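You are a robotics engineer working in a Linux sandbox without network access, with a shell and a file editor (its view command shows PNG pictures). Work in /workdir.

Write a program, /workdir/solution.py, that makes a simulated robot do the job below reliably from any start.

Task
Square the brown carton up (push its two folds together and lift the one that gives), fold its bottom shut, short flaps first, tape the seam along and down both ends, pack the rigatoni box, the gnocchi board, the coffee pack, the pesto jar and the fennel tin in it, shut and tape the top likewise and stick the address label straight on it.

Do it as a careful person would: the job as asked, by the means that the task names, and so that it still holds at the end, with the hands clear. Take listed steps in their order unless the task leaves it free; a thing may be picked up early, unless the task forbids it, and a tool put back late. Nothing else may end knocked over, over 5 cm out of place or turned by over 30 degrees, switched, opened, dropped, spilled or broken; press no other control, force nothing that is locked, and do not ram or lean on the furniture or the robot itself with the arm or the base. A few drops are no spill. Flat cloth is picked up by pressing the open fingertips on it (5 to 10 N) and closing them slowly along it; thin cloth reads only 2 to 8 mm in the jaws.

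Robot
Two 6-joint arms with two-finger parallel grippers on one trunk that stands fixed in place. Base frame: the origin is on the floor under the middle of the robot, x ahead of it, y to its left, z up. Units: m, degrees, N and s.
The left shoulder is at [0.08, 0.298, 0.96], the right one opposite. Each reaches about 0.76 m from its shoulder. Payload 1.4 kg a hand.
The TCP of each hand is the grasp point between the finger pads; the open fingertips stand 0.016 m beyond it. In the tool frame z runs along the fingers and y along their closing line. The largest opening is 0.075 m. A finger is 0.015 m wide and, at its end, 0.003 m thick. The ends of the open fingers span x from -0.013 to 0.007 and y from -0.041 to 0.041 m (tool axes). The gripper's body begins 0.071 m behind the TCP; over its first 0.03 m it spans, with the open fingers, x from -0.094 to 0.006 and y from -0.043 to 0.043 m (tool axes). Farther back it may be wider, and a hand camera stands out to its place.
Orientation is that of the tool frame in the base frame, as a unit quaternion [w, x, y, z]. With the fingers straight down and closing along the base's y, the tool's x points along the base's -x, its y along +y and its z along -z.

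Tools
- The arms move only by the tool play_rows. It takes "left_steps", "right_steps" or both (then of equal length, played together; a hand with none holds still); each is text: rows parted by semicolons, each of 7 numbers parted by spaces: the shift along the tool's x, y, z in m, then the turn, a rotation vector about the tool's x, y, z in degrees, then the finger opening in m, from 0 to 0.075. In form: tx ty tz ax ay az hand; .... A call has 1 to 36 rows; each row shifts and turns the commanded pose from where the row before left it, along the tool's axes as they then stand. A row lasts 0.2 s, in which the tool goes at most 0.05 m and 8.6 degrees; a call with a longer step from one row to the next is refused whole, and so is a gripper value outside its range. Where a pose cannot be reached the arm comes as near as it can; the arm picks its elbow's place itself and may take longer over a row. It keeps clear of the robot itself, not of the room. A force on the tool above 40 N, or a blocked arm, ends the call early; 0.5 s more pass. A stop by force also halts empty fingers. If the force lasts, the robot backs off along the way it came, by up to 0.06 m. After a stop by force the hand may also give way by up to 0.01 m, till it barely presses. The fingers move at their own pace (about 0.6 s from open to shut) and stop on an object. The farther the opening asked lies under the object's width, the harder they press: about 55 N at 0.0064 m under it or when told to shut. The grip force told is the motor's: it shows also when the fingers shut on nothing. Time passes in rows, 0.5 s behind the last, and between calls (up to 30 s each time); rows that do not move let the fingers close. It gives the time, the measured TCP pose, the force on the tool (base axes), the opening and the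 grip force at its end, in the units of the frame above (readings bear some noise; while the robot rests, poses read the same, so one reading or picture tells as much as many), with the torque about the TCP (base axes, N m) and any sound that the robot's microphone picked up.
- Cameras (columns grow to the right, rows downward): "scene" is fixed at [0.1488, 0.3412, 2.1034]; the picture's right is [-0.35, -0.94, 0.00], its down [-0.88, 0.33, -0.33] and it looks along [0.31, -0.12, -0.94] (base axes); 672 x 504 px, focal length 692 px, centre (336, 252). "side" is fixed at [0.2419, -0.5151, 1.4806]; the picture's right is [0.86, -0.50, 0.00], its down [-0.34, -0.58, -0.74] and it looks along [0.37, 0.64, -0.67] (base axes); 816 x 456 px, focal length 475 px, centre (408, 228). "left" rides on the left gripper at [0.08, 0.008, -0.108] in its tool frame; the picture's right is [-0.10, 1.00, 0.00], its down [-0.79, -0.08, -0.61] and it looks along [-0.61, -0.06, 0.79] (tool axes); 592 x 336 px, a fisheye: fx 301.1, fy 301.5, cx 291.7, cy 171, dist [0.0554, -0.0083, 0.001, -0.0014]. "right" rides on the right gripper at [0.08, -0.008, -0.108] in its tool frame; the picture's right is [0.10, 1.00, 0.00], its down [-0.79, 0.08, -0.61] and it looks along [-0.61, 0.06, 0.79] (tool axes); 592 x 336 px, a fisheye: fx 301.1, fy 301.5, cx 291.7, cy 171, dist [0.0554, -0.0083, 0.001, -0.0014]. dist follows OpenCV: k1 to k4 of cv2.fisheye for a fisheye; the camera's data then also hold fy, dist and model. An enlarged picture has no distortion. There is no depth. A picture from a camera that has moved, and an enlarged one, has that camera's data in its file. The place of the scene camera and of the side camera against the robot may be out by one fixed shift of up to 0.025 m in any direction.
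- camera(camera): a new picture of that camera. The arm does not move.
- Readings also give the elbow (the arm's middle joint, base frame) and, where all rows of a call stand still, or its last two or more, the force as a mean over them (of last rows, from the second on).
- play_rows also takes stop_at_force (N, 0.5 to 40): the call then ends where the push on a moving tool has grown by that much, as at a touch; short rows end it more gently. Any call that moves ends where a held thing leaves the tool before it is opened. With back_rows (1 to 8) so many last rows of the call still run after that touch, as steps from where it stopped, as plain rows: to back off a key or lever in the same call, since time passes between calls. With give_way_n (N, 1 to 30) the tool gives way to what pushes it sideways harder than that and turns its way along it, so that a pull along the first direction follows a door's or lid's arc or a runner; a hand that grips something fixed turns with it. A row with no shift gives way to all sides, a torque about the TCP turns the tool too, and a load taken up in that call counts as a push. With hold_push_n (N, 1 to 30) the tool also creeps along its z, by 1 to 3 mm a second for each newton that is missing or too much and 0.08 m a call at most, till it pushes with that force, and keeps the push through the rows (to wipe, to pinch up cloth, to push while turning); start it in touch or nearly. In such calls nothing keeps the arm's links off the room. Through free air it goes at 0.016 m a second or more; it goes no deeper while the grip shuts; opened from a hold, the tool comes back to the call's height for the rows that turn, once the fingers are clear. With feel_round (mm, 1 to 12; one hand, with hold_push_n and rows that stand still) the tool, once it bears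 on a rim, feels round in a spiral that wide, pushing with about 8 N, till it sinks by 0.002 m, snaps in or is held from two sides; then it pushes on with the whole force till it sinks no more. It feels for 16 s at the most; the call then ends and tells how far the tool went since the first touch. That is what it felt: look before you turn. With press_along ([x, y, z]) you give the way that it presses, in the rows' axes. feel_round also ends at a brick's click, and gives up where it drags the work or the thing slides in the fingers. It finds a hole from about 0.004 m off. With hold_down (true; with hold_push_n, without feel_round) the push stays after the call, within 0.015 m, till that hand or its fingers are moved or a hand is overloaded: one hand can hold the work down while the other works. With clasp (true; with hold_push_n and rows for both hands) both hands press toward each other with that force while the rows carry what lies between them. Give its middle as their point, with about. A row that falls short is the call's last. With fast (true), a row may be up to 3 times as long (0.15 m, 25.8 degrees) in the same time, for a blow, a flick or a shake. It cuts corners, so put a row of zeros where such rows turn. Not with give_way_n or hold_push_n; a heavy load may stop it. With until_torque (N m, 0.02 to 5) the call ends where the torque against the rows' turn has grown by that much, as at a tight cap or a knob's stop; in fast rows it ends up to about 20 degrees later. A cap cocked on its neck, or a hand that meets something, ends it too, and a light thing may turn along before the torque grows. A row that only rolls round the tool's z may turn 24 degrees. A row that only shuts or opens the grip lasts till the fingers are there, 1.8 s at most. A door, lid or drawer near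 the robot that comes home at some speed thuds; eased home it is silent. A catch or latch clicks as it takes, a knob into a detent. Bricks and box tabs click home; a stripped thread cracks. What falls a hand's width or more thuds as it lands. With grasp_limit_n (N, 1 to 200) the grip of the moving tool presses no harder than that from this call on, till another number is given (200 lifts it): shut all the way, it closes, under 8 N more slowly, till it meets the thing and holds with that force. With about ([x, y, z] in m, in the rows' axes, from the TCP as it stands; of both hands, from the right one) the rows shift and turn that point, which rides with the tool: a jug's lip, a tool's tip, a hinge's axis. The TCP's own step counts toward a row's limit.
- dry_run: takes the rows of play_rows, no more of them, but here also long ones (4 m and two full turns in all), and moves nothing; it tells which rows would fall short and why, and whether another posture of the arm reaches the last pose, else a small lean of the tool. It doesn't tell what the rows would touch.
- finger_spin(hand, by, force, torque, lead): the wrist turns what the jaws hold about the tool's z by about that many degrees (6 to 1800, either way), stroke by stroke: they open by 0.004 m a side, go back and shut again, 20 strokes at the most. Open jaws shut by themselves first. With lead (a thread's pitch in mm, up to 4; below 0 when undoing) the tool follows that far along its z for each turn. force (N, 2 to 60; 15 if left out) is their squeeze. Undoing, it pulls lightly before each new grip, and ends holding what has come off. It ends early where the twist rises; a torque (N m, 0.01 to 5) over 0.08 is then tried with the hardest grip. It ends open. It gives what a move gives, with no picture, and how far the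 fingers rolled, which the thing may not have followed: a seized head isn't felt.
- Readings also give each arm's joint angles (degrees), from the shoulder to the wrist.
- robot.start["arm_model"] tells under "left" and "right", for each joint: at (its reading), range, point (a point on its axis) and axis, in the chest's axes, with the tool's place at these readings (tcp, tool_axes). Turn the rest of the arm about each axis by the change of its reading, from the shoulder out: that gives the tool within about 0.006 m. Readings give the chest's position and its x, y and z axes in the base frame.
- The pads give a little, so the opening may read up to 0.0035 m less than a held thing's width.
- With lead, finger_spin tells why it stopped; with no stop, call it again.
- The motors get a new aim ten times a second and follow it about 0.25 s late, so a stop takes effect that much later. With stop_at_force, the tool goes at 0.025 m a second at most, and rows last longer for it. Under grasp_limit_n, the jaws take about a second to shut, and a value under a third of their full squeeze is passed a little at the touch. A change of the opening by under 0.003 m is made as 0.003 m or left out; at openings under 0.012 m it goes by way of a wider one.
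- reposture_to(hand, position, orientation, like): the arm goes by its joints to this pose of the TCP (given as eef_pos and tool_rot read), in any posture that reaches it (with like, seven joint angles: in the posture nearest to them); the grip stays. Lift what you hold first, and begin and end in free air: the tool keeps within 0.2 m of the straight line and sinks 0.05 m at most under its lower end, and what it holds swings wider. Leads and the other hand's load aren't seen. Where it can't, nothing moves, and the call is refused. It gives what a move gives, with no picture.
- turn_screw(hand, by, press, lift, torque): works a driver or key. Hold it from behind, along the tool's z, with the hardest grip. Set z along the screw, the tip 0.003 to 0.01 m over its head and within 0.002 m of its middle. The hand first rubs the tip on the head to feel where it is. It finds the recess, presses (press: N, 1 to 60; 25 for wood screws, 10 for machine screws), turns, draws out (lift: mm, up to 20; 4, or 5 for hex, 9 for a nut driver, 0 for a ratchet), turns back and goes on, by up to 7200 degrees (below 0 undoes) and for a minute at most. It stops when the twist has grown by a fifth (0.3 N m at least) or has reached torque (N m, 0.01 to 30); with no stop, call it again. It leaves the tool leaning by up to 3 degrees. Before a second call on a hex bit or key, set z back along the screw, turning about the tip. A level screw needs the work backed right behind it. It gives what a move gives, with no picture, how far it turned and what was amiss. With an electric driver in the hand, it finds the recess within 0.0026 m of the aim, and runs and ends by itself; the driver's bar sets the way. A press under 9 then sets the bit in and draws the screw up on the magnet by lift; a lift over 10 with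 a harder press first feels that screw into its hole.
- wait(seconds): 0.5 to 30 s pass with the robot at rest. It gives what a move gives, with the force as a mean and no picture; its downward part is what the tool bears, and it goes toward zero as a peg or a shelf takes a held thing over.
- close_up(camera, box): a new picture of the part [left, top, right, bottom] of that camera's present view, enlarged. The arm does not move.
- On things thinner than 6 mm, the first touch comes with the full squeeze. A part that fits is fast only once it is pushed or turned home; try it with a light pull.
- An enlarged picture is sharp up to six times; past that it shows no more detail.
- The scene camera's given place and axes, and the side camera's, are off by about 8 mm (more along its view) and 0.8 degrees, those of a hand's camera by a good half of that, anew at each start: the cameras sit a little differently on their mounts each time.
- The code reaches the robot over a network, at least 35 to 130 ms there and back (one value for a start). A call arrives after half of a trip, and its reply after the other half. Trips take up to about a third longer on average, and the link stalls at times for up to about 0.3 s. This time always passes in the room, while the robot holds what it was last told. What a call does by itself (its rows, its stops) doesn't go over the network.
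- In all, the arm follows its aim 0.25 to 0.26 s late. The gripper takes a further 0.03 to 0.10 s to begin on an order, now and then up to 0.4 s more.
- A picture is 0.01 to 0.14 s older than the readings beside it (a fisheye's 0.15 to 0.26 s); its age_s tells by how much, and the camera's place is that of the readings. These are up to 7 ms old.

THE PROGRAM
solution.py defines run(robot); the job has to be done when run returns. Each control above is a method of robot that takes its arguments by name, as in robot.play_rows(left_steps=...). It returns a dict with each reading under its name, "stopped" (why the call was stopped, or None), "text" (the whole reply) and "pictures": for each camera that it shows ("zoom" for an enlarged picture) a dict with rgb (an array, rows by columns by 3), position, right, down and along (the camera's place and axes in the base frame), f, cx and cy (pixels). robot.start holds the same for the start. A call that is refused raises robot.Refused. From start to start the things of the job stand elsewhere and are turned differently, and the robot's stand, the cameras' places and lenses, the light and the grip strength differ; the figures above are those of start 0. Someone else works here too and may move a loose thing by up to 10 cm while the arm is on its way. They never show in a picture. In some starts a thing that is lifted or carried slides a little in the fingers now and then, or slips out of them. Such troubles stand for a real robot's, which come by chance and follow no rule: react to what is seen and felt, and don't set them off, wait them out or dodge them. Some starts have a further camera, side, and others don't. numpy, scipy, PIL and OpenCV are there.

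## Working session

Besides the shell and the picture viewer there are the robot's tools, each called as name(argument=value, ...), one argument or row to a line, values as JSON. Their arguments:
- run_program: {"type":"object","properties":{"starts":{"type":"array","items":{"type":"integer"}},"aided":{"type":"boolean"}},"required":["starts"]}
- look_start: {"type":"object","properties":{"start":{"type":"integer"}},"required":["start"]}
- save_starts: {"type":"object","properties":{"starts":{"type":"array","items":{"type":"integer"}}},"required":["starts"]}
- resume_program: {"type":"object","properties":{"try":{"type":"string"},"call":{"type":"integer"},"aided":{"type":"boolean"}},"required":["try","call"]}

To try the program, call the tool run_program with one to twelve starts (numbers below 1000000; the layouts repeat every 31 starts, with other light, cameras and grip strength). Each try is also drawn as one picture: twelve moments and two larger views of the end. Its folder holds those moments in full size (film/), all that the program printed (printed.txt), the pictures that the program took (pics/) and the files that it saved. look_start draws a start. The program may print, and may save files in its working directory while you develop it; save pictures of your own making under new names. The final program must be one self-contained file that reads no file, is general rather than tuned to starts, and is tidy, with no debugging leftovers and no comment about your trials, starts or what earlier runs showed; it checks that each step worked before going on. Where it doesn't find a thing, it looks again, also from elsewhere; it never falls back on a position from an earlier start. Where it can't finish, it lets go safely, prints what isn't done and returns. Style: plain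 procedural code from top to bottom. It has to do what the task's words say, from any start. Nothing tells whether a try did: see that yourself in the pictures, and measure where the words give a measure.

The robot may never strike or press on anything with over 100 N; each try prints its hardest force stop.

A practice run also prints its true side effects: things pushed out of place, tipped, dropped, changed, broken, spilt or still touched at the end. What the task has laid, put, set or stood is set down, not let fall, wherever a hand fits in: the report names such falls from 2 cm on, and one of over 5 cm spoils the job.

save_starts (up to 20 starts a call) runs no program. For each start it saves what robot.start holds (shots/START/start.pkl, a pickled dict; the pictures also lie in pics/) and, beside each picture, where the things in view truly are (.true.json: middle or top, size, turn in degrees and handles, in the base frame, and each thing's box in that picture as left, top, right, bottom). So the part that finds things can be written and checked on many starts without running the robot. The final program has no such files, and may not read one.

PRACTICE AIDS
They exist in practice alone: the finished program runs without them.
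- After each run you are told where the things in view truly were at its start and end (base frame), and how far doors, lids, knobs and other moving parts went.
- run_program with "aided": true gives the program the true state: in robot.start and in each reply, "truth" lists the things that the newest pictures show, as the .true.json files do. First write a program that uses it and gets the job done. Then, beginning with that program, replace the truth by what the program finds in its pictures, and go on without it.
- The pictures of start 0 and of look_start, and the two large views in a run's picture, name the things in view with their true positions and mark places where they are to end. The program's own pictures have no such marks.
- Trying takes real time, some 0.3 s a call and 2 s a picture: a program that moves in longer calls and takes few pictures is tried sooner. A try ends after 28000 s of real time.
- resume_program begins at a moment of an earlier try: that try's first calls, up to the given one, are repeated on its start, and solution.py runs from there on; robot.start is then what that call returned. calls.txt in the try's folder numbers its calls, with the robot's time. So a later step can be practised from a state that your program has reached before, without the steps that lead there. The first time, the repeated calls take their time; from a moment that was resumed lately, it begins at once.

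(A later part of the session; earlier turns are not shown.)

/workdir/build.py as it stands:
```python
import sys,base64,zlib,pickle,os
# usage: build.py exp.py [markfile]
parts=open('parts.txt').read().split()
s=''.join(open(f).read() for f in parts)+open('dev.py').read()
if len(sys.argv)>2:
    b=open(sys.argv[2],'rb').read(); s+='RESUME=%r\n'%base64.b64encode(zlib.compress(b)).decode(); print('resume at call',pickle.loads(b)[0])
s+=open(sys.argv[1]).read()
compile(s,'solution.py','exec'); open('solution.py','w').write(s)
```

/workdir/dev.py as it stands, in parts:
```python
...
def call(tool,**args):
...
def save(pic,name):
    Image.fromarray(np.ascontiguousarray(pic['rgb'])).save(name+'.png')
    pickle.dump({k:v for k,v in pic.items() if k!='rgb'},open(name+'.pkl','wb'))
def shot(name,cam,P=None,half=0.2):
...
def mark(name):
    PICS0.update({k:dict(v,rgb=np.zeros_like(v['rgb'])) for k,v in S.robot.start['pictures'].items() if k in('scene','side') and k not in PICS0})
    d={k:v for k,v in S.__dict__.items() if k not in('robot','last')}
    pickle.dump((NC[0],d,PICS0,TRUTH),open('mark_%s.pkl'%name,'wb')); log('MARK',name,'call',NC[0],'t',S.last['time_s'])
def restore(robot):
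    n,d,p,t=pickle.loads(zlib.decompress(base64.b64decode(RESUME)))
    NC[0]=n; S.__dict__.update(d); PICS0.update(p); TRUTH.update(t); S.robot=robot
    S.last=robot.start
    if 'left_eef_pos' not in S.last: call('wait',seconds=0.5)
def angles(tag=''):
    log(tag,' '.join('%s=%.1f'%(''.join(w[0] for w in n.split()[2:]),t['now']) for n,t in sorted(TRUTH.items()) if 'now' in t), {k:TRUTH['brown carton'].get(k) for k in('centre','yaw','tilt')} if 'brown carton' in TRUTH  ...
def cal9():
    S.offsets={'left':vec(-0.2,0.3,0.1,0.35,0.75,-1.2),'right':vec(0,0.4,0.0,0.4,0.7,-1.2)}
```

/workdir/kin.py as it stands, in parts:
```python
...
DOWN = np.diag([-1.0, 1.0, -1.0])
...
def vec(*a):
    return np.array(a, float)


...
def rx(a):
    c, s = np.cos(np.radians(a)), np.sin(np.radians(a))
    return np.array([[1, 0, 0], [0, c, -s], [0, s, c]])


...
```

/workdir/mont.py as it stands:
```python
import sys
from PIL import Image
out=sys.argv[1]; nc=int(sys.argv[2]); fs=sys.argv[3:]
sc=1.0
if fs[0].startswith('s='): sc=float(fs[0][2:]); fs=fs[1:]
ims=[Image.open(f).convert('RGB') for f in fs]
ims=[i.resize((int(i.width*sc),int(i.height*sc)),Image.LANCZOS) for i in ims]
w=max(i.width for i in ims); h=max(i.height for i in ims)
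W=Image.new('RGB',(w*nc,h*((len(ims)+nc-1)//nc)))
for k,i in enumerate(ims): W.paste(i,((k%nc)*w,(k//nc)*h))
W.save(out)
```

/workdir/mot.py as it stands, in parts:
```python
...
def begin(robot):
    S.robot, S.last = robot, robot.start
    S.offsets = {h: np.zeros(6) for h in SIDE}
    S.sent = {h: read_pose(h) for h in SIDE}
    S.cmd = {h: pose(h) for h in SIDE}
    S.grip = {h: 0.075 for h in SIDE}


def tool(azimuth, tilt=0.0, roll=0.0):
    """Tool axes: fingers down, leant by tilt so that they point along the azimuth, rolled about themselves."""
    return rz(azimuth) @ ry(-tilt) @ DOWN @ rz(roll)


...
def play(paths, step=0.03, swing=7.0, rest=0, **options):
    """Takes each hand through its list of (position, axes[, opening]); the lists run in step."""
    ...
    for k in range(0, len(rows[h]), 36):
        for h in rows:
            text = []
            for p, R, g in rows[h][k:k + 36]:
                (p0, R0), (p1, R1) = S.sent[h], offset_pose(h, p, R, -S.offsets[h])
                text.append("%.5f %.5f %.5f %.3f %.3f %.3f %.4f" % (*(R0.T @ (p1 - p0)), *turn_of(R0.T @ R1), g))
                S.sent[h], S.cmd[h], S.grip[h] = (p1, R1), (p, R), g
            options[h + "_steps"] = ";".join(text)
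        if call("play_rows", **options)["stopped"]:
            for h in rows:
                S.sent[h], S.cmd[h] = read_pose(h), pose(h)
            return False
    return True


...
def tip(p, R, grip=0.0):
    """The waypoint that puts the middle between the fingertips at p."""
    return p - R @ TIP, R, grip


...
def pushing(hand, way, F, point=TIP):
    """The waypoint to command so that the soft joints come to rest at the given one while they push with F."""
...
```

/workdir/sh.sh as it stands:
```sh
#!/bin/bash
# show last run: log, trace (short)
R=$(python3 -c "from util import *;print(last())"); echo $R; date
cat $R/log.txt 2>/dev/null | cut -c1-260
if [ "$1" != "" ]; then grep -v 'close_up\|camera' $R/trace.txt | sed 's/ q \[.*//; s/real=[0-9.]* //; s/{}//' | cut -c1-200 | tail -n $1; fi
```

resume_program(
  try="011_start9",
  call=1,
  aided=true,
)

```text
start 9: the program ran to its end; ended at 24 s after 20 calls; force stops 0; side effects: pp carton is still touched; pp carton back is still touched; picture: runs/013_start9/film.png
truly, at the start (base frame, m): brown carton middle [0.41, -0.045, 0.742], turned -90.0 degrees; rigatoni box middle [0.591, 0.324, 0.761], turned 10.0 degrees; brown carton inside top [0.36, -0.045, 0.828], turned -90.0 degrees; gnocchi board middle [0.455, 0.44, 0.748], turned 12.0 degrees; coffee pack middle [0.386, 0.341, 0.76], turned -20.0 degrees; pesto jar middle [0.605, 0.144, 0.766], turned 67.0 degrees; fennel tin middle [0.623, 0.008, 0.76], turned -145.0 degrees; address label middle [0.635, -0.3, 0.815], turned -90.0 degrees; red tape gun middle [0.439, -0.466, 0.769], turned 10.0 degrees; brown carton right bottom flap middle [0.315, -0.25, 0.745], turned to -0.0 degrees (shut 90.0, open 0.0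); brown carton back bottom flap middle [0.311, -0.215, 0.752], turned to 0.0 degrees (shut 90.0, open 0.0); brown carton left bottom flap middle [0.315, -0.01, 0.749], turned to 0.0 degrees (shut 90.0, open 0.0); brown carton right wall middle [0.41, -0.25, 0.745], turned to 2.0 degrees (shut 90.0, open 0.0); brown carton left wall middle [0.41, -0.01, 0.749], turned to 2.0 degrees (shut 90.0, open 0.0); brown carton back wall middle [0.41, -0.215, 0.752], turned to 178.0 degrees (shut 90.0, open 0.0); brown carton front bottom flap middle [0.311, -0.045, 0.742], turned to 0.0 degrees (shut 90.0, open 0.0)
truly, at the end (base frame, m): brown carton middle [0.406, -0.035, 0.751], turned -89.0 degrees; rigatoni box middle [0.591, 0.324, 0.761], turned 10.0 degrees; brown carton inside top [0.357, -0.031, 0.838], turned -89.0 degrees; gnocchi board middle [0.455, 0.44, 0.748], turned 12.0 degrees; coffee pack middle [0.386, 0.341, 0.76], turned -20.0 degrees; pesto jar middle [0.605, 0.144, 0.766], turned 67.0 degrees; fennel tin middle [0.623, 0.008, 0.76], turned -145.0 degrees; address label middle [0.635, -0.3, 0.815], turned -90.0 degrees; brown carton right wall middle [0.411, -0.24, 0.766], turned to 2.0 degrees (shut 90.0, open 0.0); brown carton left wall middle [0.406, 0.001, 0.756], turned to 2.0 degrees (shut 90.0, open 0.0); brown carton back wall middle [0.41, -0.204, 0.771], turned to 178.0 degrees (shut 90.0, open 0.0); brown carton left bottom flap middle [0.311, -0.001, 0.756], turned to 0.0 degrees (shut 90.0, open 0.0); brown carton right bottom flap middle [0.316, -0.241, 0.767], turned to -0.0 degrees (shut 90.0, open 0.0); brown carton left top flap middle [0.501, 0.003, 0.755], turned to 0.0 degrees (shut 90.0, open 0.0); red tape gun middle [0.439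, -0.466, 0.769], turned 10.0 degrees; brown carton back top flap middle [0.509, -0.202, 0.771], turned to 0.0 degrees (shut 90.0, open 0.0)
truly, parts that move: brown carton right bottom flap turns from 90 (shut) to 0 (open) degrees: -0 at the start, -0 to -0 on the way, -0 at the end; brown carton back bottom flap turns from 90 (shut) to 0 (open) degrees: 0 at the start, 0 to 0 on the way, 0 at the end; brown carton left bottom flap turns from 90 (shut) to 0 (open) degrees: 0 at the start, 0 to 0 on the way, 0 at the end; brown carton right wall turns from 90 (shut) to 0 (open) degrees: 2 at the start, 2 to 2 on the way, 2 at the end; brown carton left wall turns from 90 (shut) to 0 (open) degrees: 2 at the start, 2 to 2 on the way, 2 at the end; brown carton back wall turns from 90 (shut) to 0 (open) degrees: 178 at the start, 178 to 178 on the way, 178 at the end; brown carton front bottom flap turns from 90 (shut) to 0 (open) degrees: 0 at the start, 0 to 0 on the way, 0 at the end; brown carton left top flap turns from 90 (shut) to 0 (open) degrees: 0 at the start, 0 to 0 on the way, 0 at the end
```

```bash
cd /workdir && ./sh.sh 30
```

```text
/workdir/runs/013_start9
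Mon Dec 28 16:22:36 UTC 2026
a0 bbf=0.0 btf=0.0 bw=178.0 lbf=0.0 ltf=0.0 lw=2.0 rbf=-0.0 rw=2.0 {'centre': [0.41, -0.037, 0.744], 'yaw': -90.0, 'tilt': 0}
a1 bbf=0.0 btf=0.0 bw=178.0 lbf=0.0 ltf=0.0 lw=2.0 rbf=-0.0 rw=2.0 {'centre': [0.409, -0.037, 0.744], 'yaw': -90.0, 'tilt': 0}
a2 bbf=0.0 btf=0.0 bw=178.0 lbf=0.0 ltf=0.0 lw=2.0 rbf=-0.0 rw=2.0 {'centre': [0.408, -0.036, 0.745], 'yaw': -90.0, 'tilt': 1}
a3 bbf=0.0 btf=0.0 bw=178.0 lbf=0.0 ltf=0.0 lw=2.0 rbf=-0.0 rw=2.0 {'centre': [0.407, -0.036, 0.745], 'yaw': -89.0, 'tilt': 1}
a4 bbf=0.0 btf=0.0 bw=178.0 lbf=0.0 ltf=0.0 lw=2.0 rbf=-0.0 rw=2.0 {'centre': [0.406, -0.035, 0.746], 'yaw': -89.0, 'tilt': 1}
a5 bbf=0.0 btf=0.0 bw=178.0 lbf=0.0 ltf=0.0 lw=2.0 rbf=-0.0 rw=2.0 {'centre': [0.406, -0.036, 0.747], 'yaw': -89.0, 'tilt': 2}
a6 bbf=0.0 btf=0.0 bw=178.0 lbf=0.0 ltf=0.0 lw=2.0 rbf=-0.0 rw=2.0 {'centre': [0.406, -0.035, 0.748], 'yaw': -89.0, 'tilt': 2}
a7 bbf=0.0 btf=0.0 bw=178.0 lbf=0.0 ltf=0.0 lw=2.0 rbf=-0.0 rw=2.0 {'centre': [0.406, -0.035, 0.749], 'yaw': -89.0, 'tilt': 3}
a8 bbf=0.0 btf=0.0 bw=178.0 lbf=0.0 ltf=0.0 lw=2.0 rbf=-0.0 rw=2.0 {'centre': [0.406, -0.035, 0.751], 'yaw': -89.0, 'tilt': 4}
MARK open call 21 t 23.6
3 play_rows t=6.9 
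    l cmd [0.4071 0.0848 0.7546] err [-0.6  4.4  0.2] rot [ 1.2 -0.1 -0.1] F [-6.2  4.3  1.1] M [-0.06, -0.03, -0.04] w 0.0000
    r cmd [ 0.407  -0.3255  0.7589] err [-0.5 -4.8  0.7] rot [-1.3  0.1  0.4] F [ 0.2 -1.4 -1.1] M [-0.03, 0.02, 0.0] w 0.0000
4 play_rows t=9.2 
    l cmd [0.4079 0.0628 0.765 ] err [-2.8 25.1 -9.7] rot [ 7.3 -0.2 -0.3] F [-4.41 10.61  0.46] M [0.1, -0.09, -0.01] w 0.0000
    r cmd [ 0.4067 -0.3004  0.7622] err [  0.2 -26.6   0.5] rot [-7.4  0.   1.5] F [ 3.69 -8.79 -2.07] M [-0.09, 0.03, -0.02] w 0.0000
6 play_rows t=11.2 
    l cmd [0.4079 0.0535 0.7703] err [ -4.2  33.6 -14.7] rot [ 9.9 -0.4 -0.6] F [ 1.07 12.56  0.45] M [0.21, 0.09, 0.01] w 0.0000
    r cmd [ 0.4065 -0.2892  0.7658] err [  1.1 -36.5  -0.3] rot [-10.2  -0.2   2.3] F [  4.18 -12.23  -1.8 ] M [-0.23, 0.01, 0.02] w 0.0000
8 play_rows t=13.1 
    l cmd [0.4078 0.0444 0.776 ] err [ -5.  42. -20.] rot [12.6 -0.5 -0.5] F [ 0.46 15.98  0.26] M [0.28, -0.08, -0.05] w 0.0000
    r cmd [ 0.4062 -0.2781  0.7689] err [  1.  -46.4  -2. ] rot [-13.1  -0.1   2.9] F [  3.43 -15.28  -2.25] M [-0.21, 0.03, 0.05] w 0.0000
10 play_rows t=14.9 
    l cmd [0.4075 0.0379 0.7805] err [ -6.1  48.2 -23.9] rot [14.5 -0.6 -0.5] F [ 7.05 15.44 -1.13] M [0.39, -0.01, -0.04] w 0.0000
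    r cmd [ 0.4059 -0.2699  0.7722] err [  1.3 -52.9  -3.5] rot [-15.1  -0.3   3.5] F [  0.68 -18.17  -1.43] M [-0.26, -0.04, 0.06] w 0.0000
12 play_rows t=16.6 
    l cmd [0.4072 0.0315 0.7853] err [ -6.9  54.4 -28.4] rot [16.7 -0.4 -0.5] F [-5.36 22.17 -0.32] M [0.39, -0.15, 0.01] w 0.0000
    r cmd [ 0.4056 -0.2617  0.7758] err [  1.9 -60.   -4.7] rot [-16.9  -0.5   4.1] F [  2.61 -19.99  -1.68] M [-0.31, 0.06, 0.05] w 0.0000
14 play_rows t=18.4 
    l cmd [0.4069 0.0274 0.7886] err [ -7.   57.6 -31. ] rot [18.1 -0.5 -0.6] F [-4.24 24.05 -0.88] M [0.37, -0.15, 0.05] w 0.0000
    r cmd [ 0.4054 -0.2562  0.7801] err [  2.8 -65.2  -5.7] rot [-18.3  -0.8   4.7] F [ -0.07 -21.01  -1.28] M [-0.32, -0.02, 0.03] w 0.0000
16 play_rows t=20.1 
    l cmd [0.4065 0.0233 0.7919] err [ -7.2  62.  -34.8] rot [19.4 -0.7 -0.2] F [-3.19 23.37 -1.62] M [0.51, -0.18, 0.03] w 0.0000
    r cmd [ 0.4052 -0.2509  0.7854] err [  2.7 -69.6  -8.2] rot [-19.4  -1.    5.1] F [  0.67 -21.75  -1.48] M [-0.41, -0.03, 0.07] w 0.0000
18 play_rows t=21.9 
    l cmd [0.4065 0.0233 0.7919] err [ -7.1  62.  -34.8] rot [19.3 -0.7 -0.2] F [-3.78 23.65 -1.36] M [0.45, -0.15, 0.02] w 0.0000
    r cmd [ 0.4052 -0.2509  0.7904] err [  2.9 -69.   -8.3] rot [-19.4  -1.2   5.2] F [  0.51 -23.74  -1.45] M [-0.34, -0.04, 0.11] w 0.0000
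20 play_rows t=23.6 
    l cmd [0.4065 0.0233 0.7919] err [ -7.   62.  -34.8] rot [19.3 -0.7 -0.2] F [-3.29 22.97 -1.87] M [0.48, -0.17, 0.02] w 0.0000
    r cmd [ 0.4052 -0.2509  0.7954] err [  3.7 -68.6  -7.7] rot [-19.4  -1.2   5.2] F [  3.24 -22.81  -1.  ] M [-0.38, -0.04, 0.09] w 0.0000
```

```bash
cd /workdir && ls runs/00[5-7]*/ v | head -100; python3 mont.py v/m.png 2 s=0.9 runs/013_start9/a8.png $(ls runs/00[5-7]*/h[012].png)
```

```text
runs/005_start9/:
calls.txt
film
film.png
g0.pkl
g0.png
g1.pkl
g1.png
g2.pkl
g2.png
g3.pkl
g3.png
g4.pkl
g4.png
g5.pkl
g5.png
g6.pkl
g6.png
h0.pkl
h0.png
h0s.pkl
h0s.png
h1.pkl
h1.png
h1s.pkl
h1s.png
h2.pkl
h2.png
h2s.pkl
h2s.png
pics
printed.txt
solution.py
trace.txt

runs/006_start9/:
a0.pkl
a0.png
a1.pkl
a1.png
a2.pkl
a2.png
a3.pkl
a3.png
a4.pkl
a4.png
a5.pkl
a5.png
a6.pkl
a6.png
a7.pkl
a7.png
a8.pkl
a8.png
calls.txt
film
film.png
log.txt
mark_sq.pkl
pics
printed.txt
solution.py
trace.txt

runs/007_start9/:
a0.pkl
a0.png
a1.pkl
a1.png
a2.pkl
a2.png
a3.pkl
a3.png
a4.pkl
a4.png
calls.txt
film
film.png
log.txt
mark_pre.pkl
pics
printed.txt
solution.py
trace.txt

v:
a.png
b.png
m0.png
m1.png
m2.png
m3.png
```

View /workdir/v/m.png

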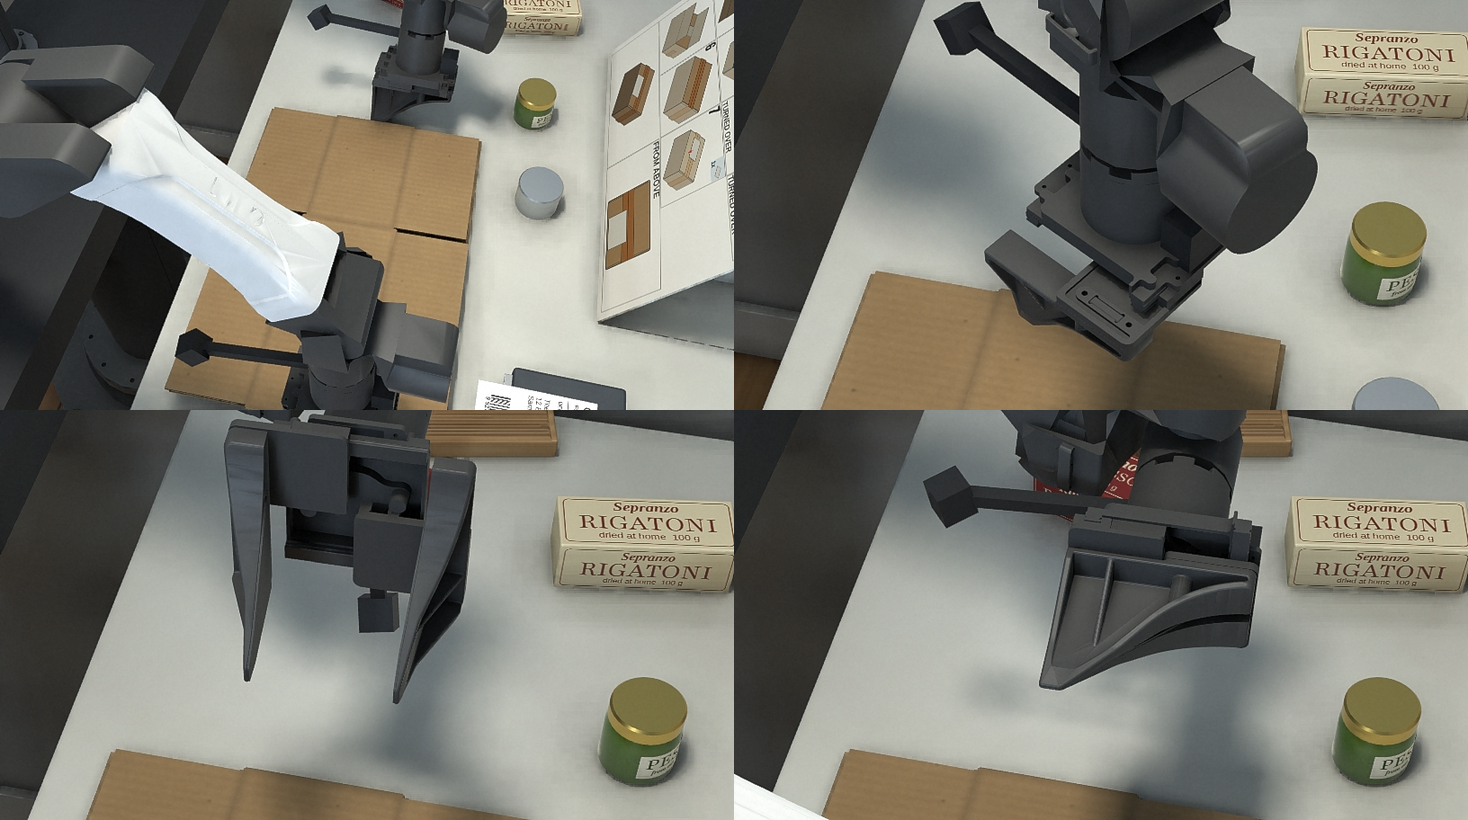

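```bash
cd /workdir && cat > e6.py <<'EOF'
def look(n,cam='side'):
    if cam=='side': shot(n,'side',vec(0.41,-0.08,0.82),0.42)
    else: save(call('close_up',camera=cam,box=[150,50,430,210])['pictures']['zoom'],n)
    angles(n)
def run(robot):
    begin(robot); cal9()
    C=vec(0.41,-0.045,0.74)
    RL=tool(0,25,90); RR=rx(40)@DOWN
    l=C+vec(-0.142,-0.025,0.0065); r=C+vec(0,-0.293,0.003)
    play({'left':[tip(l-0.012*X+0.05*Z,RL),tip(l-0.012*X,RL)],'right':[tip(r-0.015*Y+0.06*Z,RR),tip(r-0.015*Y,RR)]},step=0.02,rest=2)
    look('a0','left')
    mark('pre')
    play({'left':[tip(l+0.010*X,RL)]},step=0.004)
    look('a1','left')
    play({'left':[pushing('left',tip(l+0.009*X-0.002*Z,RL),-10*Z)]},step=0.004)
    look('a2','left')
    H=C+vec(0.008,-0.12,0.003)
    def arc(a,rad=0.16): return tip(H+vec(0,-rad*np.cos(np.radians(a)),rad*np.sin(np.radians(a))),RR)
    play({'right':[arc(0,0.165)]},step=0.004)
    look('a3','left')
    for k,a in enumerate((4,10,25)):
        play({'right':[arc(a,0.160)]},step=0.006)
        look('a%d'%(k+4),'left')
    look('b0')
    mark('open')
    play({'right':[arc(a,0.160) for a in (15,5,0)]},step=0.008)
    look('b1')
EOF
python3 build.py e6.py
```

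```text
(no output)
```

run_program(
  starts=[9],
  aided=true,
)

```text
start 9: the program ran to its end; ended at 20 s after 17 calls; force stops 0; side effects: none; picture: runs/014_start9/film.png
truly, at the start (base frame, m): brown carton middle [0.41, -0.045, 0.742], turned -90.0 degrees; rigatoni box middle [0.591, 0.324, 0.761], turned 10.0 degrees; brown carton inside top [0.36, -0.045, 0.828], turned -90.0 degrees; gnocchi board middle [0.455, 0.44, 0.748], turned 12.0 degrees; coffee pack middle [0.386, 0.341, 0.76], turned -20.0 degrees; pesto jar middle [0.605, 0.144, 0.766], turned 67.0 degrees; fennel tin middle [0.623, 0.008, 0.76], turned -145.0 degrees; address label middle [0.635, -0.3, 0.815], turned -90.0 degrees; red tape gun middle [0.439, -0.466, 0.769], turned 10.0 degrees; brown carton right bottom flap middle [0.315, -0.25, 0.745], turned to -0.0 degrees (shut 90.0, open 0.0); brown carton back bottom flap middle [0.311, -0.215, 0.752], turned to 0.0 degrees (shut 90.0, open 0.0); brown carton left bottom flap middle [0.315, -0.01, 0.749], turned to 0.0 degrees (shut 90.0, open 0.0); brown carton right wall middle [0.41, -0.25, 0.745], turned to 2.0 degrees (shut 90.0, open 0.0); brown carton left wall middle [0.41, -0.01, 0.749], turned to 2.0 degrees (shut 90.0, open 0.0); brown carton back wall middle [0.41, -0.215, 0.752], turned to 178.0 degrees (shut 90.0, open 0.0); brown carton front bottom flap middle [0.311, -0.045, 0.742], turned to 0.0 degrees (shut 90.0, open 0.0)
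truly, at the end (base frame, m): brown carton middle [0.41, -0.045, 0.742], turned -90.0 degrees; rigatoni box middle [0.591, 0.324, 0.761], turned 10.0 degrees; brown carton inside top [0.36, -0.045, 0.828], turned -90.0 degrees; gnocchi board middle [0.455, 0.44, 0.748], turned 12.0 degrees; coffee pack middle [0.386, 0.341, 0.76], turned -20.0 degrees; pesto jar middle [0.605, 0.144, 0.766], turned 67.0 degrees; fennel tin middle [0.623, 0.008, 0.76], turned -145.0 degrees; address label middle [0.635, -0.3, 0.815], turned -90.0 degrees; brown carton front bottom flap middle [0.311, -0.045, 0.742], turned to 0.0 degrees (shut 90.0, open 0.0); brown carton left bottom flap middle [0.315, -0.01, 0.749], turned to 0.0 degrees (shut 90.0, open 0.0); brown carton right wall middle [0.41, -0.25, 0.745], turned to 2.0 degrees (shut 90.0, open 0.0); brown carton back wall middle [0.41, -0.215, 0.752], turned to 178.0 degrees (shut 90.0, open 0.0); brown carton right top flap middle [0.505, -0.25, 0.745], turned to -0.0 degrees (shut 90.0, open 0.0); red tape gun middle [0.439, -0.466, 0.769], turned 10.0 degrees; brown carton right bottom flap middle [0.315, -0.25, 0.745], turned to -0.0 degrees (shut 90.0, open 0.0); brown carton back top flap middle [0.509, -0.215, 0.752], turned to 0.0 degrees (shut 90.0, open 0.0)
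truly, parts that move: brown carton right bottom flap turns from 90 (shut) to 0 (open) degrees: -0 at the start, -0 to -0 on the way, -0 at the end; brown carton back bottom flap turns from 90 (shut) to 0 (open) degrees: 0 at the start, 0 to 0 on the way, 0 at the end; brown carton left bottom flap turns from 90 (shut) to 0 (open) degrees: 0 at the start, 0 to 0 on the way, 0 at the end; brown carton right wall turns from 90 (shut) to 0 (open) degrees: 2 at the start, 2 to 2 on the way, 2 at the end; brown carton left wall turns from 90 (shut) to 0 (open) degrees: 2 at the start, 2 to 2 on the way, 2 at the end; brown carton back wall turns from 90 (shut) to 0 (open) degrees: 178 at the start, 178 to 178 on the way, 178 at the end; brown carton front bottom flap turns from 90 (shut) to 0 (open) degrees: 0 at the start, 0 to 0 on the way, 0 at the end; brown carton back top flap turns from 90 (shut) to 0 (open) degrees: 0 at the start, 0 to 0 on the way, 0 at the end
```

```bash
cd /workdir && ./sh.sh 30; R=$(ls -d runs/*|tail -1); python3 mont.py v/m.png 3 s=0.7 $R/a[01246].png $R/b0.png
```

```text
/workdir/runs/014_start9
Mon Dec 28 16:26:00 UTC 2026
a0 bbf=0.0 bw=178.0 fbf=0.0 lbf=0.0 lw=2.0 rbf=-0.0 rw=2.0 {'centre': [0.41, -0.045, 0.742], 'yaw': -90.0, 'tilt': 0}
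MARK pre call 2 t 4.1
a1 bbf=0.0 bw=178.0 fbf=0.0 lbf=0.0 lw=2.0 rbf=-0.0 rw=2.0 {'centre': [0.41, -0.045, 0.742], 'yaw': -90.0, 'tilt': 0}
a2 bbf=0.0 bw=178.0 fbf=0.0 lbf=0.0 lw=2.0 rbf=-0.0 rw=2.0 {'centre': [0.41, -0.045, 0.742], 'yaw': -90.0, 'tilt': 0}
a3 bbf=0.0 btf=0.0 bw=178.0 fbf=0.0 lbf=0.0 lw=2.0 rbf=-0.0 rw=2.0 {'centre': [0.41, -0.045, 0.742], 'yaw': -90.0, 'tilt': 0}
a4 bbf=0.0 btf=0.0 bw=178.0 fbf=0.0 lbf=0.0 lw=2.0 rbf=-0.0 rw=2.0 {'centre': [0.41, -0.045, 0.742], 'yaw': -90.0, 'tilt': 0}
a5 bbf=0.0 btf=0.0 bw=178.0 fbf=0.0 lbf=0.0 lw=2.0 rbf=-0.0 rw=2.0 {'centre': [0.41, -0.045, 0.742], 'yaw': -90.0, 'tilt': 0}
a6 bbf=0.0 btf=0.0 bw=178.0 fbf=0.0 lbf=0.0 lw=2.0 rbf=-0.0 rw=2.0 {'centre': [0.41, -0.045, 0.742], 'yaw': -90.0, 'tilt': 0}
b0 bbf=0.0 btf=0.0 bw=178.0 fbf=0.0 lbf=0.0 lw=2.0 rbf=-0.0 rw=2.0 {'centre': [0.41, -0.045, 0.742], 'yaw': -90.0, 'tilt': 0}
MARK open call 15 t 16.2
b1 bbf=0.0 btf=0.0 bw=178.0 fbf=0.0 lbf=0.0 lw=2.0 rbf=-0.0 rw=2.0 {'centre': [0.41, -0.045, 0.742], 'yaw': -90.0, 'tilt': 0}
1 play_rows t=4.1 
    l cmd [ 0.2492 -0.067   0.761 ] err [-0.2  7.9 54.4] rot [-0.7  0.7  2.3] F [-2.7  6.4  1.4] M [-0.04, 0.03, 0.05] w 0.0000
    r cmd [ 0.407  -0.3633  0.7553] err [-1.1 -1.4 60. ] rot [-0.5  0.1 -0.1] F [-6.1  3.5  1.2] M [-0.05, 0.04, -0.02] w 0.0000
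    !! None ["left hand out of reach, approached as far as the arm can: row 17 (row 17: the arm would meet the robot's body; short by 0.007 m and 2.0 degrees)"]
3 play_rows t=6.5 
    l cmd [ 0.2712 -0.067   0.761 ] err [ 2.   7.5 54.3] rot [-0.2  0.5  2.2] F [-1.8  5.2  1.2] M [0.0, -0.04, 0.05] w 0.0000
5 play_rows t=8.4 
    l cmd [ 0.259  -0.0662  0.7485] err [ 2.8  5.8 55.2] rot [-0.4  0.2  1.8] F [-1.3  2.7  1. ] M [0.01, -0.03, -0.01] w 0.0000
7 play_rows t=10.7 
    r cmd [ 0.415  -0.3403  0.7553] err [-1.2 -1.4 59.1] rot [-0.4  0.2  0.1] F [ 4.1 -2.9 -2.5] M [0.01, 0.05, 0.02] w 0.0000
9 play_rows t=12.3 
    r cmd [ 0.415  -0.3349  0.7664] err [ 0.2 -1.8 58.8] rot [-0.6 -0.2  0.1] F [ 3.7 -1.9 -3.5] M [-0.05, -0.02, 0.07] w 0.0000
11 play_rows t=13.8 
    r cmd [ 0.415  -0.3329  0.783 ] err [-0.3 -1.6 57.4] rot [-0.6 -0.1  0.2] F [ 0.8 -0.8 -3.1] M [-0.05, -0.11, 0.07] w 0.0000
13 play_rows t=16.2 
    r cmd [ 0.415  -0.3203  0.8229] err [ 0.3 -1.4 59.1] rot [-0.7 -0.2  0.1] F [ 4.7 -2.4 -1.4] M [-0.07, 0.01, 0.03] w 0.0000
16 play_rows t=19.4 
    r cmd [ 0.415  -0.3353  0.7553] err [ 0.7 -0.5 62.9] rot [-0.2  0.1 -0.3] F [-0.2  0.8  1.7] M [0.0, 0.06, 0.04] w 0.0000
```

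View /workdir/v/m.png

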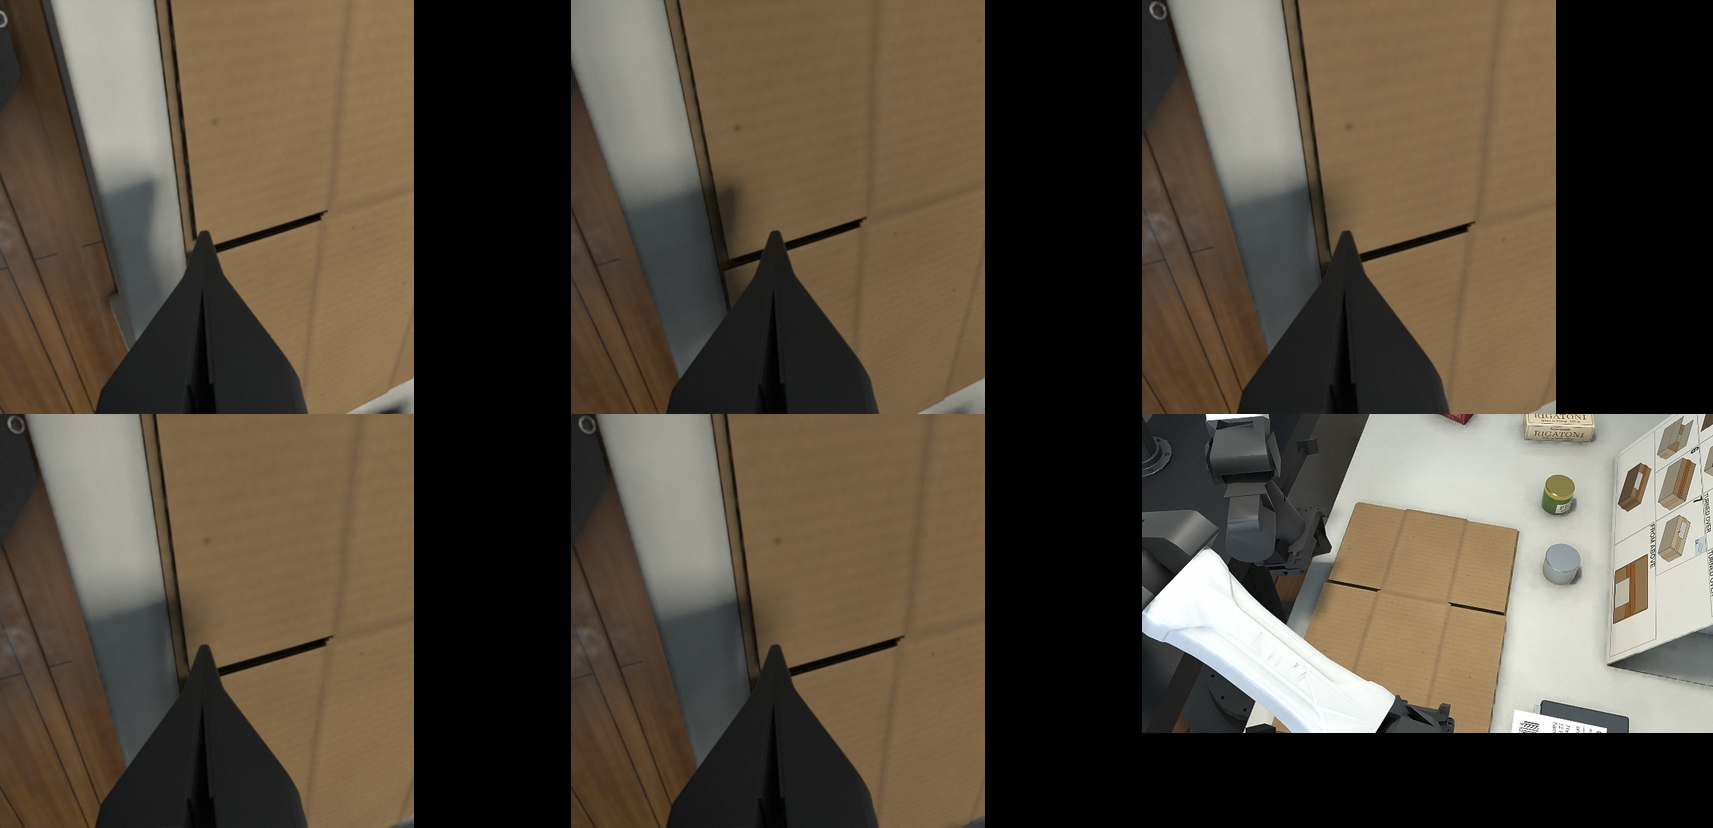

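```bash
cd /workdir && python3 - <<'EOF'
s=open('mot.py').read()
s=s.replace('''        if call("play_rows", **options)["stopped"]:
            for h in rows:''','''        reply = call("play_rows", **options)
        if reply["stopped"] or "out of reach" in reply["text"]:
            for h in rows:''')
open('mot.py','w').write(s)
s=open('e6.py').read()
s=s.replace('tool(0,25,90)','tool(0,12,90)').replace("0.0065","0.006").replace("[150,50,430,210]","[220,110,370,195]")
open('e6.py','w').write(s)
EOF
python3 build.py e6.py
```

```text
(no output)
```

run_program(
  starts=[9],
  aided=true,
)

```text
start 9: the program ran to its end; ended at 20 s after 17 calls; force stops 0; side effects: pp carton front bottom is still touched; pp gun is still touched; picture: runs/015_start9/film.png
truly, at the start (base frame, m): brown carton middle [0.41, -0.045, 0.742], turned -90.0 degrees; rigatoni box middle [0.591, 0.324, 0.761], turned 10.0 degrees; brown carton inside top [0.36, -0.045, 0.828], turned -90.0 degrees; gnocchi board middle [0.455, 0.44, 0.748], turned 12.0 degrees; coffee pack middle [0.386, 0.341, 0.76], turned -20.0 degrees; pesto jar middle [0.605, 0.144, 0.766], turned 67.0 degrees; fennel tin middle [0.623, 0.008, 0.76], turned -145.0 degrees; address label middle [0.635, -0.3, 0.815], turned -90.0 degrees; red tape gun middle [0.439, -0.466, 0.769], turned 10.0 degrees; brown carton right bottom flap middle [0.315, -0.25, 0.745], turned to -0.0 degrees (shut 90.0, open 0.0); brown carton back bottom flap middle [0.311, -0.215, 0.752], turned to 0.0 degrees (shut 90.0, open 0.0); brown carton left bottom flap middle [0.315, -0.01, 0.749], turned to 0.0 degrees (shut 90.0, open 0.0); brown carton right wall middle [0.41, -0.25, 0.745], turned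 to 2.0 degrees (shut 90.0, open 0.0); brown carton left wall middle [0.41, -0.01, 0.749], turned to 2.0 degrees (shut 90.0, open 0.0); brown carton back wall middle [0.41, -0.215, 0.752], turned to 178.0 degrees (shut 90.0, open 0.0); brown carton front bottom flap middle [0.311, -0.045, 0.742], turned to 0.0 degrees (shut 90.0, open 0.0)
truly, at the end (base frame, m): brown carton middle [0.418, -0.046, 0.742], turned -91.0 degrees; rigatoni box middle [0.591, 0.324, 0.761], turned 10.0 degrees; brown carton inside top [0.368, -0.045, 0.829], turned -91.0 degrees; gnocchi board middle [0.455, 0.44, 0.748], turned 12.0 degrees; coffee pack middle [0.386, 0.341, 0.76], turned -20.0 degrees; pesto jar middle [0.605, 0.144, 0.766], turned 67.0 degrees; fennel tin middle [0.623, 0.008, 0.76], turned -145.0 degrees; address label middle [0.635, -0.3, 0.815], turned -90.0 degrees; brown carton front bottom flap middle [0.319, -0.045, 0.742], turned to -0.0 degrees (shut 90.0, open 0.0); brown carton left bottom flap middle [0.323, -0.01, 0.748], turned to 0.3 degrees (shut 90.0, open 0.0); brown carton right wall middle [0.415, -0.251, 0.745], turned to 2.0 degrees (shut 90.0, open 0.0); brown carton back wall middle [0.415, -0.216, 0.752], turned to 178.0 degrees (shut 90.0, open 0.0); brown carton right bottom flap middle [0.32, -0.25, 0.745], turned to -0.0 degrees (shut 90.0, open 0.0); red tape gun middle [0.443, -0.461, 0.771], turned 9.0 degrees; brown carton back top flap middle [0.514, -0.217, 0.752], turned to 0.0 degrees (shut 90.0, open 0.0); brown carton back bottom flap middle [0.316, -0.214, 0.752], turned to 0.0 degrees (shut 90.0, open 0.0)
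truly, parts that move: brown carton right bottom flap turns from 90 (shut) to 0 (open) degrees: -0 at the start, -0 to -0 on the way, -0 at the end; brown carton back bottom flap turns from 90 (shut) to 0 (open) degrees: 0 at the start, 0 to 0 on the way, 0 at the end; brown carton left bottom flap turns from 90 (shut) to 0 (open) degrees: 0 at the start, 0 to 0.3 on the way, 0.3 at the end; brown carton right wall turns from 90 (shut) to 0 (open) degrees: 2 at the start, 2 to 2 on the way, 2 at the end; brown carton left wall turns from 90 (shut) to 0 (open) degrees: 2 at the start, 2 to 2 on the way, 2 at the end; brown carton back wall turns from 90 (shut) to 0 (open) degrees: 178 at the start, 178 to 178 on the way, 178 at the end; brown carton front bottom flap turns from 90 (shut) to 0 (open) degrees: 0 at the start, 0 to 0 on the way, -0 at the end; brown carton back top flap turns from 90 (shut) to 0 (open) degrees: 0 at the start, 0 to 0 on the way, 0 at the end
```

```bash
cd /workdir && ./sh.sh 30; R=$(ls -d runs/*|tail -1); python3 mont.py v/m.png 3 s=0.6 $R/a[01246].png $R/b0.png
```

```text
/workdir/runs/015_start9
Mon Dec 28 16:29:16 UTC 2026
a0 bbf=0.0 bw=178.0 fbf=0.0 lbf=0.0 lw=2.0 rbf=-0.0 rw=2.0 {'centre': [0.41, -0.045, 0.742], 'yaw': -90.0, 'tilt': 0}
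MARK pre call 2 t 5.0
a1 bbf=0.0 bw=178.0 fbf=-0.0 lbf=0.3 lw=2.0 rbf=-0.0 rw=2.0 {'centre': [0.418, -0.047, 0.742], 'yaw': -91.0, 'tilt': 0}
a2 bbf=0.0 bw=178.0 fbf=-0.0 lbf=0.3 lw=2.0 rbf=-0.0 rw=2.0 {'centre': [0.418, -0.047, 0.742], 'yaw': -91.0, 'tilt': 0}
a3 bbf=0.0 bw=178.0 fbf=-0.0 lbf=0.3 lw=2.0 rbf=-0.0 rw=2.0 {'centre': [0.418, -0.046, 0.742], 'yaw': -91.0, 'tilt': 0}
a4 bbf=0.0 btf=0.0 bw=178.0 fbf=-0.0 lbf=0.3 lw=2.0 rbf=-0.0 rw=2.0 {'centre': [0.418, -0.046, 0.742], 'yaw': -91.0, 'tilt': 0}
a5 bbf=0.0 btf=0.0 bw=178.0 fbf=-0.0 lbf=0.3 lw=2.0 rbf=-0.0 rw=2.0 {'centre': [0.418, -0.046, 0.742], 'yaw': -91.0, 'tilt': 0}
a6 bbf=0.0 btf=0.0 bw=178.0 fbf=-0.0 lbf=0.3 lw=2.0 rbf=-0.0 rw=2.0 {'centre': [0.418, -0.046, 0.742], 'yaw': -91.0, 'tilt': 0}
b0 bbf=0.0 btf=0.0 bw=178.0 fbf=-0.0 lbf=0.3 lw=2.0 rbf=-0.0 rw=2.0 {'centre': [0.418, -0.046, 0.742], 'yaw': -91.0, 'tilt': 0}
MARK open call 15 t 16.9
b1 bbf=0.0 btf=0.0 bw=178.0 fbf=-0.0 lbf=0.3 lw=2.0 rbf=-0.0 rw=2.0 {'centre': [0.418, -0.046, 0.742], 'yaw': -91.0, 'tilt': 0}
1 play_rows t=5.0 
    l cmd [ 0.2527 -0.067   0.7617] err [-0.3 -1.   1.7] rot [-0.2  0.2  0.3] F [-0.41  1.53  1.89] M [0.01, 0.04, 0.03] w 0.0000
    r cmd [ 0.407  -0.3633  0.7553] err [ 0.8  4.4 12.1] rot [ 2.1  0.1 -1. ] F [-3.4  -0.24 13.73] M [-0.48, -0.59, -0.21] w 0.0000
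3 play_rows t=7.2 
    l cmd [ 0.2747 -0.067   0.7617] err [-1.  -0.4  0.9] rot [-0.   0.1  0.3] F [-3.3  4.6  1.5] M [-0.04, -0.03, 0.03] w 0.0000
5 play_rows t=8.9 
    l cmd [ 0.2662 -0.0665  0.7522] err [ 4.2 -1.8  7.1] rot [ 0.3 -1.5 -0.1] F [-2.2  3.7  9.3] M [-0.07, -0.01, 0.01] w 0.0000
7 play_rows t=11.3 
    r cmd [ 0.415  -0.3403  0.7553] err [-0.9 -0.4  8.2] rot [ 1.1  0.4 -0.5] F [ 0.1 -6.2  8.9] M [-0.33, -0.6, -0.22] w 0.0000
9 play_rows t=12.9 
    r cmd [ 0.415  -0.3349  0.7664] err [-0.7  1.4  1.6] rot [ 0.5  0.3 -0.2] F [ 5.7 -2.4 -2.5] M [0.08, 0.03, 0.06] w 0.0000
11 play_rows t=14.5 
    r cmd [ 0.415  -0.3329  0.783 ] err [ 1.4 -0.5 -1. ] rot [ 0.4 -0.3 -0.2] F [ 4.3 -2.8 -1.8] M [0.01, -0.04, -0.03] w 0.0000
13 play_rows t=16.9 
    r cmd [ 0.415  -0.3203  0.8229] err [ 0.4 -0.7 -1.1] rot [-0. -0.  0.] F [-0.5 -0.7 -1.5] M [-0.04, -0.08, 0.03] w 0.0000
16 play_rows t=20.2 
    r cmd [ 0.415  -0.3353  0.7553] err [0.5 4.5 9.5] rot [ 1.7  0.5 -0.6] F [-2.5  3.6  6.7] M [-0.54, -0.3, 0.1] w 0.0000
```

View /workdir/v/m.png

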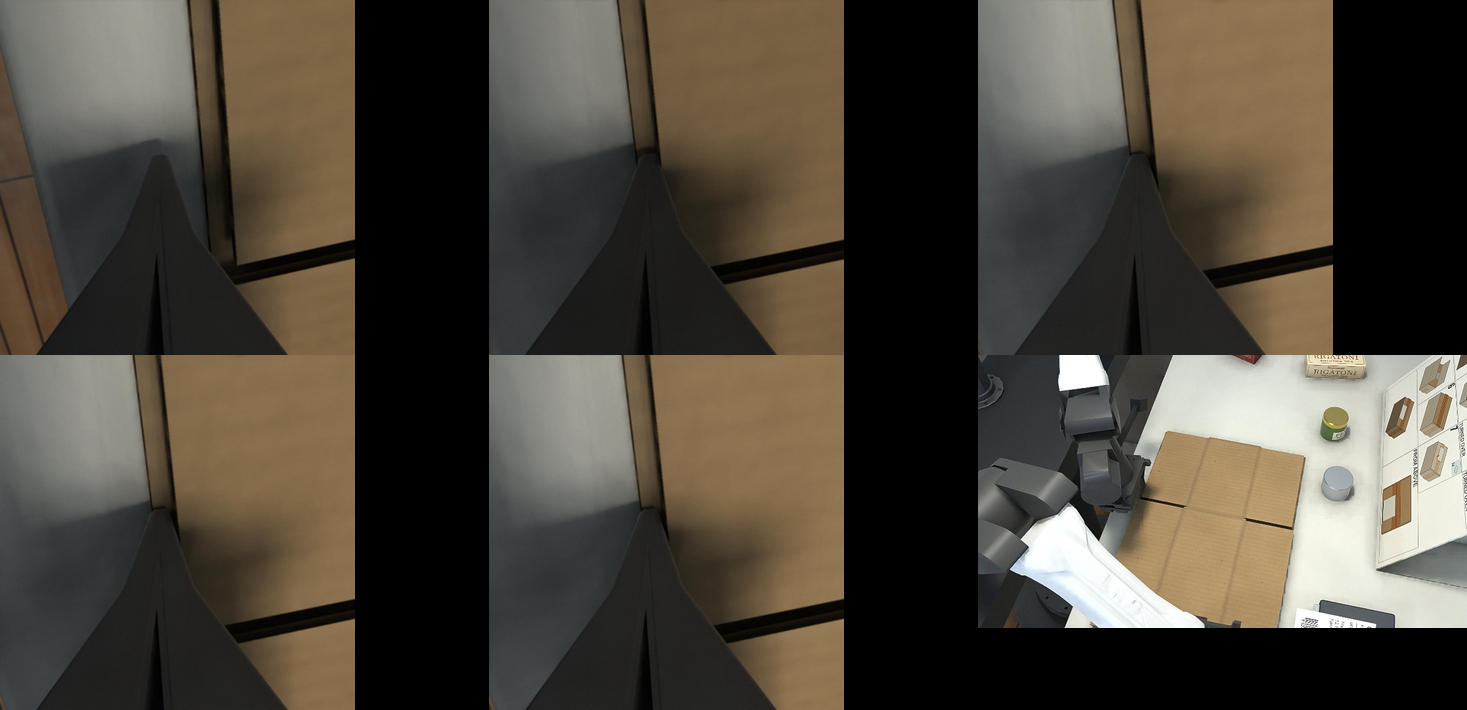

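```bash
cd /workdir && cat > e6.py <<'EOF'
def look(n,cam='side'):
    if cam=='side': shot(n,'side',vec(0.41,-0.08,0.82),0.42)
    else: save(call('close_up',camera=cam,box=[150,50,430,210])['pictures']['zoom'],n)
    angles(n)
def run(robot):
    restore(robot)
    C=vec(0.41,-0.045,0.74)
    RL=tool(0,12,90); RR=rx(20)@DOWN
    l=C+vec(-0.142,-0.025,0.006); r=C+vec(0,-0.293,0.003)
    play({'left':[tip(l+0.010*X,RL)],'right':[tip(r-0.015*Y,RR)]},step=0.004)
    play({'left':[pushing('left',tip(l+0.009*X-0.002*Z,RL),-10*Z)]},step=0.004)
    H=C+vec(0.008,-0.12,0.003)
    def arc(a,rad=0.16): return tip(H+vec(0,-rad*np.cos(np.radians(a)),rad*np.sin(np.radians(a))),rx(20+0.5*a)@DOWN)
    play({'right':[arc(0,0.165)]},step=0.004)
    look('a3','left')
    for k,a in enumerate((4,10,25)):
        play({'right':[arc(a,0.163-0.0003*a)]},step=0.006)
        look('a%d'%(k+4),'left')
    look('b0')
    mark('open')
    play({'right':[arc(a,0.160) for a in (15,5,0)]},step=0.008)
    look('b1')
    call('wait',seconds=5)
    look('b2')
EOF
python3 build.py e6.py runs/015_start9/mark_pre.pkl; cat runs/015_start9/calls.txt | head -5 | cut -c1-200
```

```text
resume at call 2
1 5.0 s play_rows
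2 5.1 s close_up
3 7.2 s play_rows
4 7.3 s close_up
5 8.9 s play_rows
```

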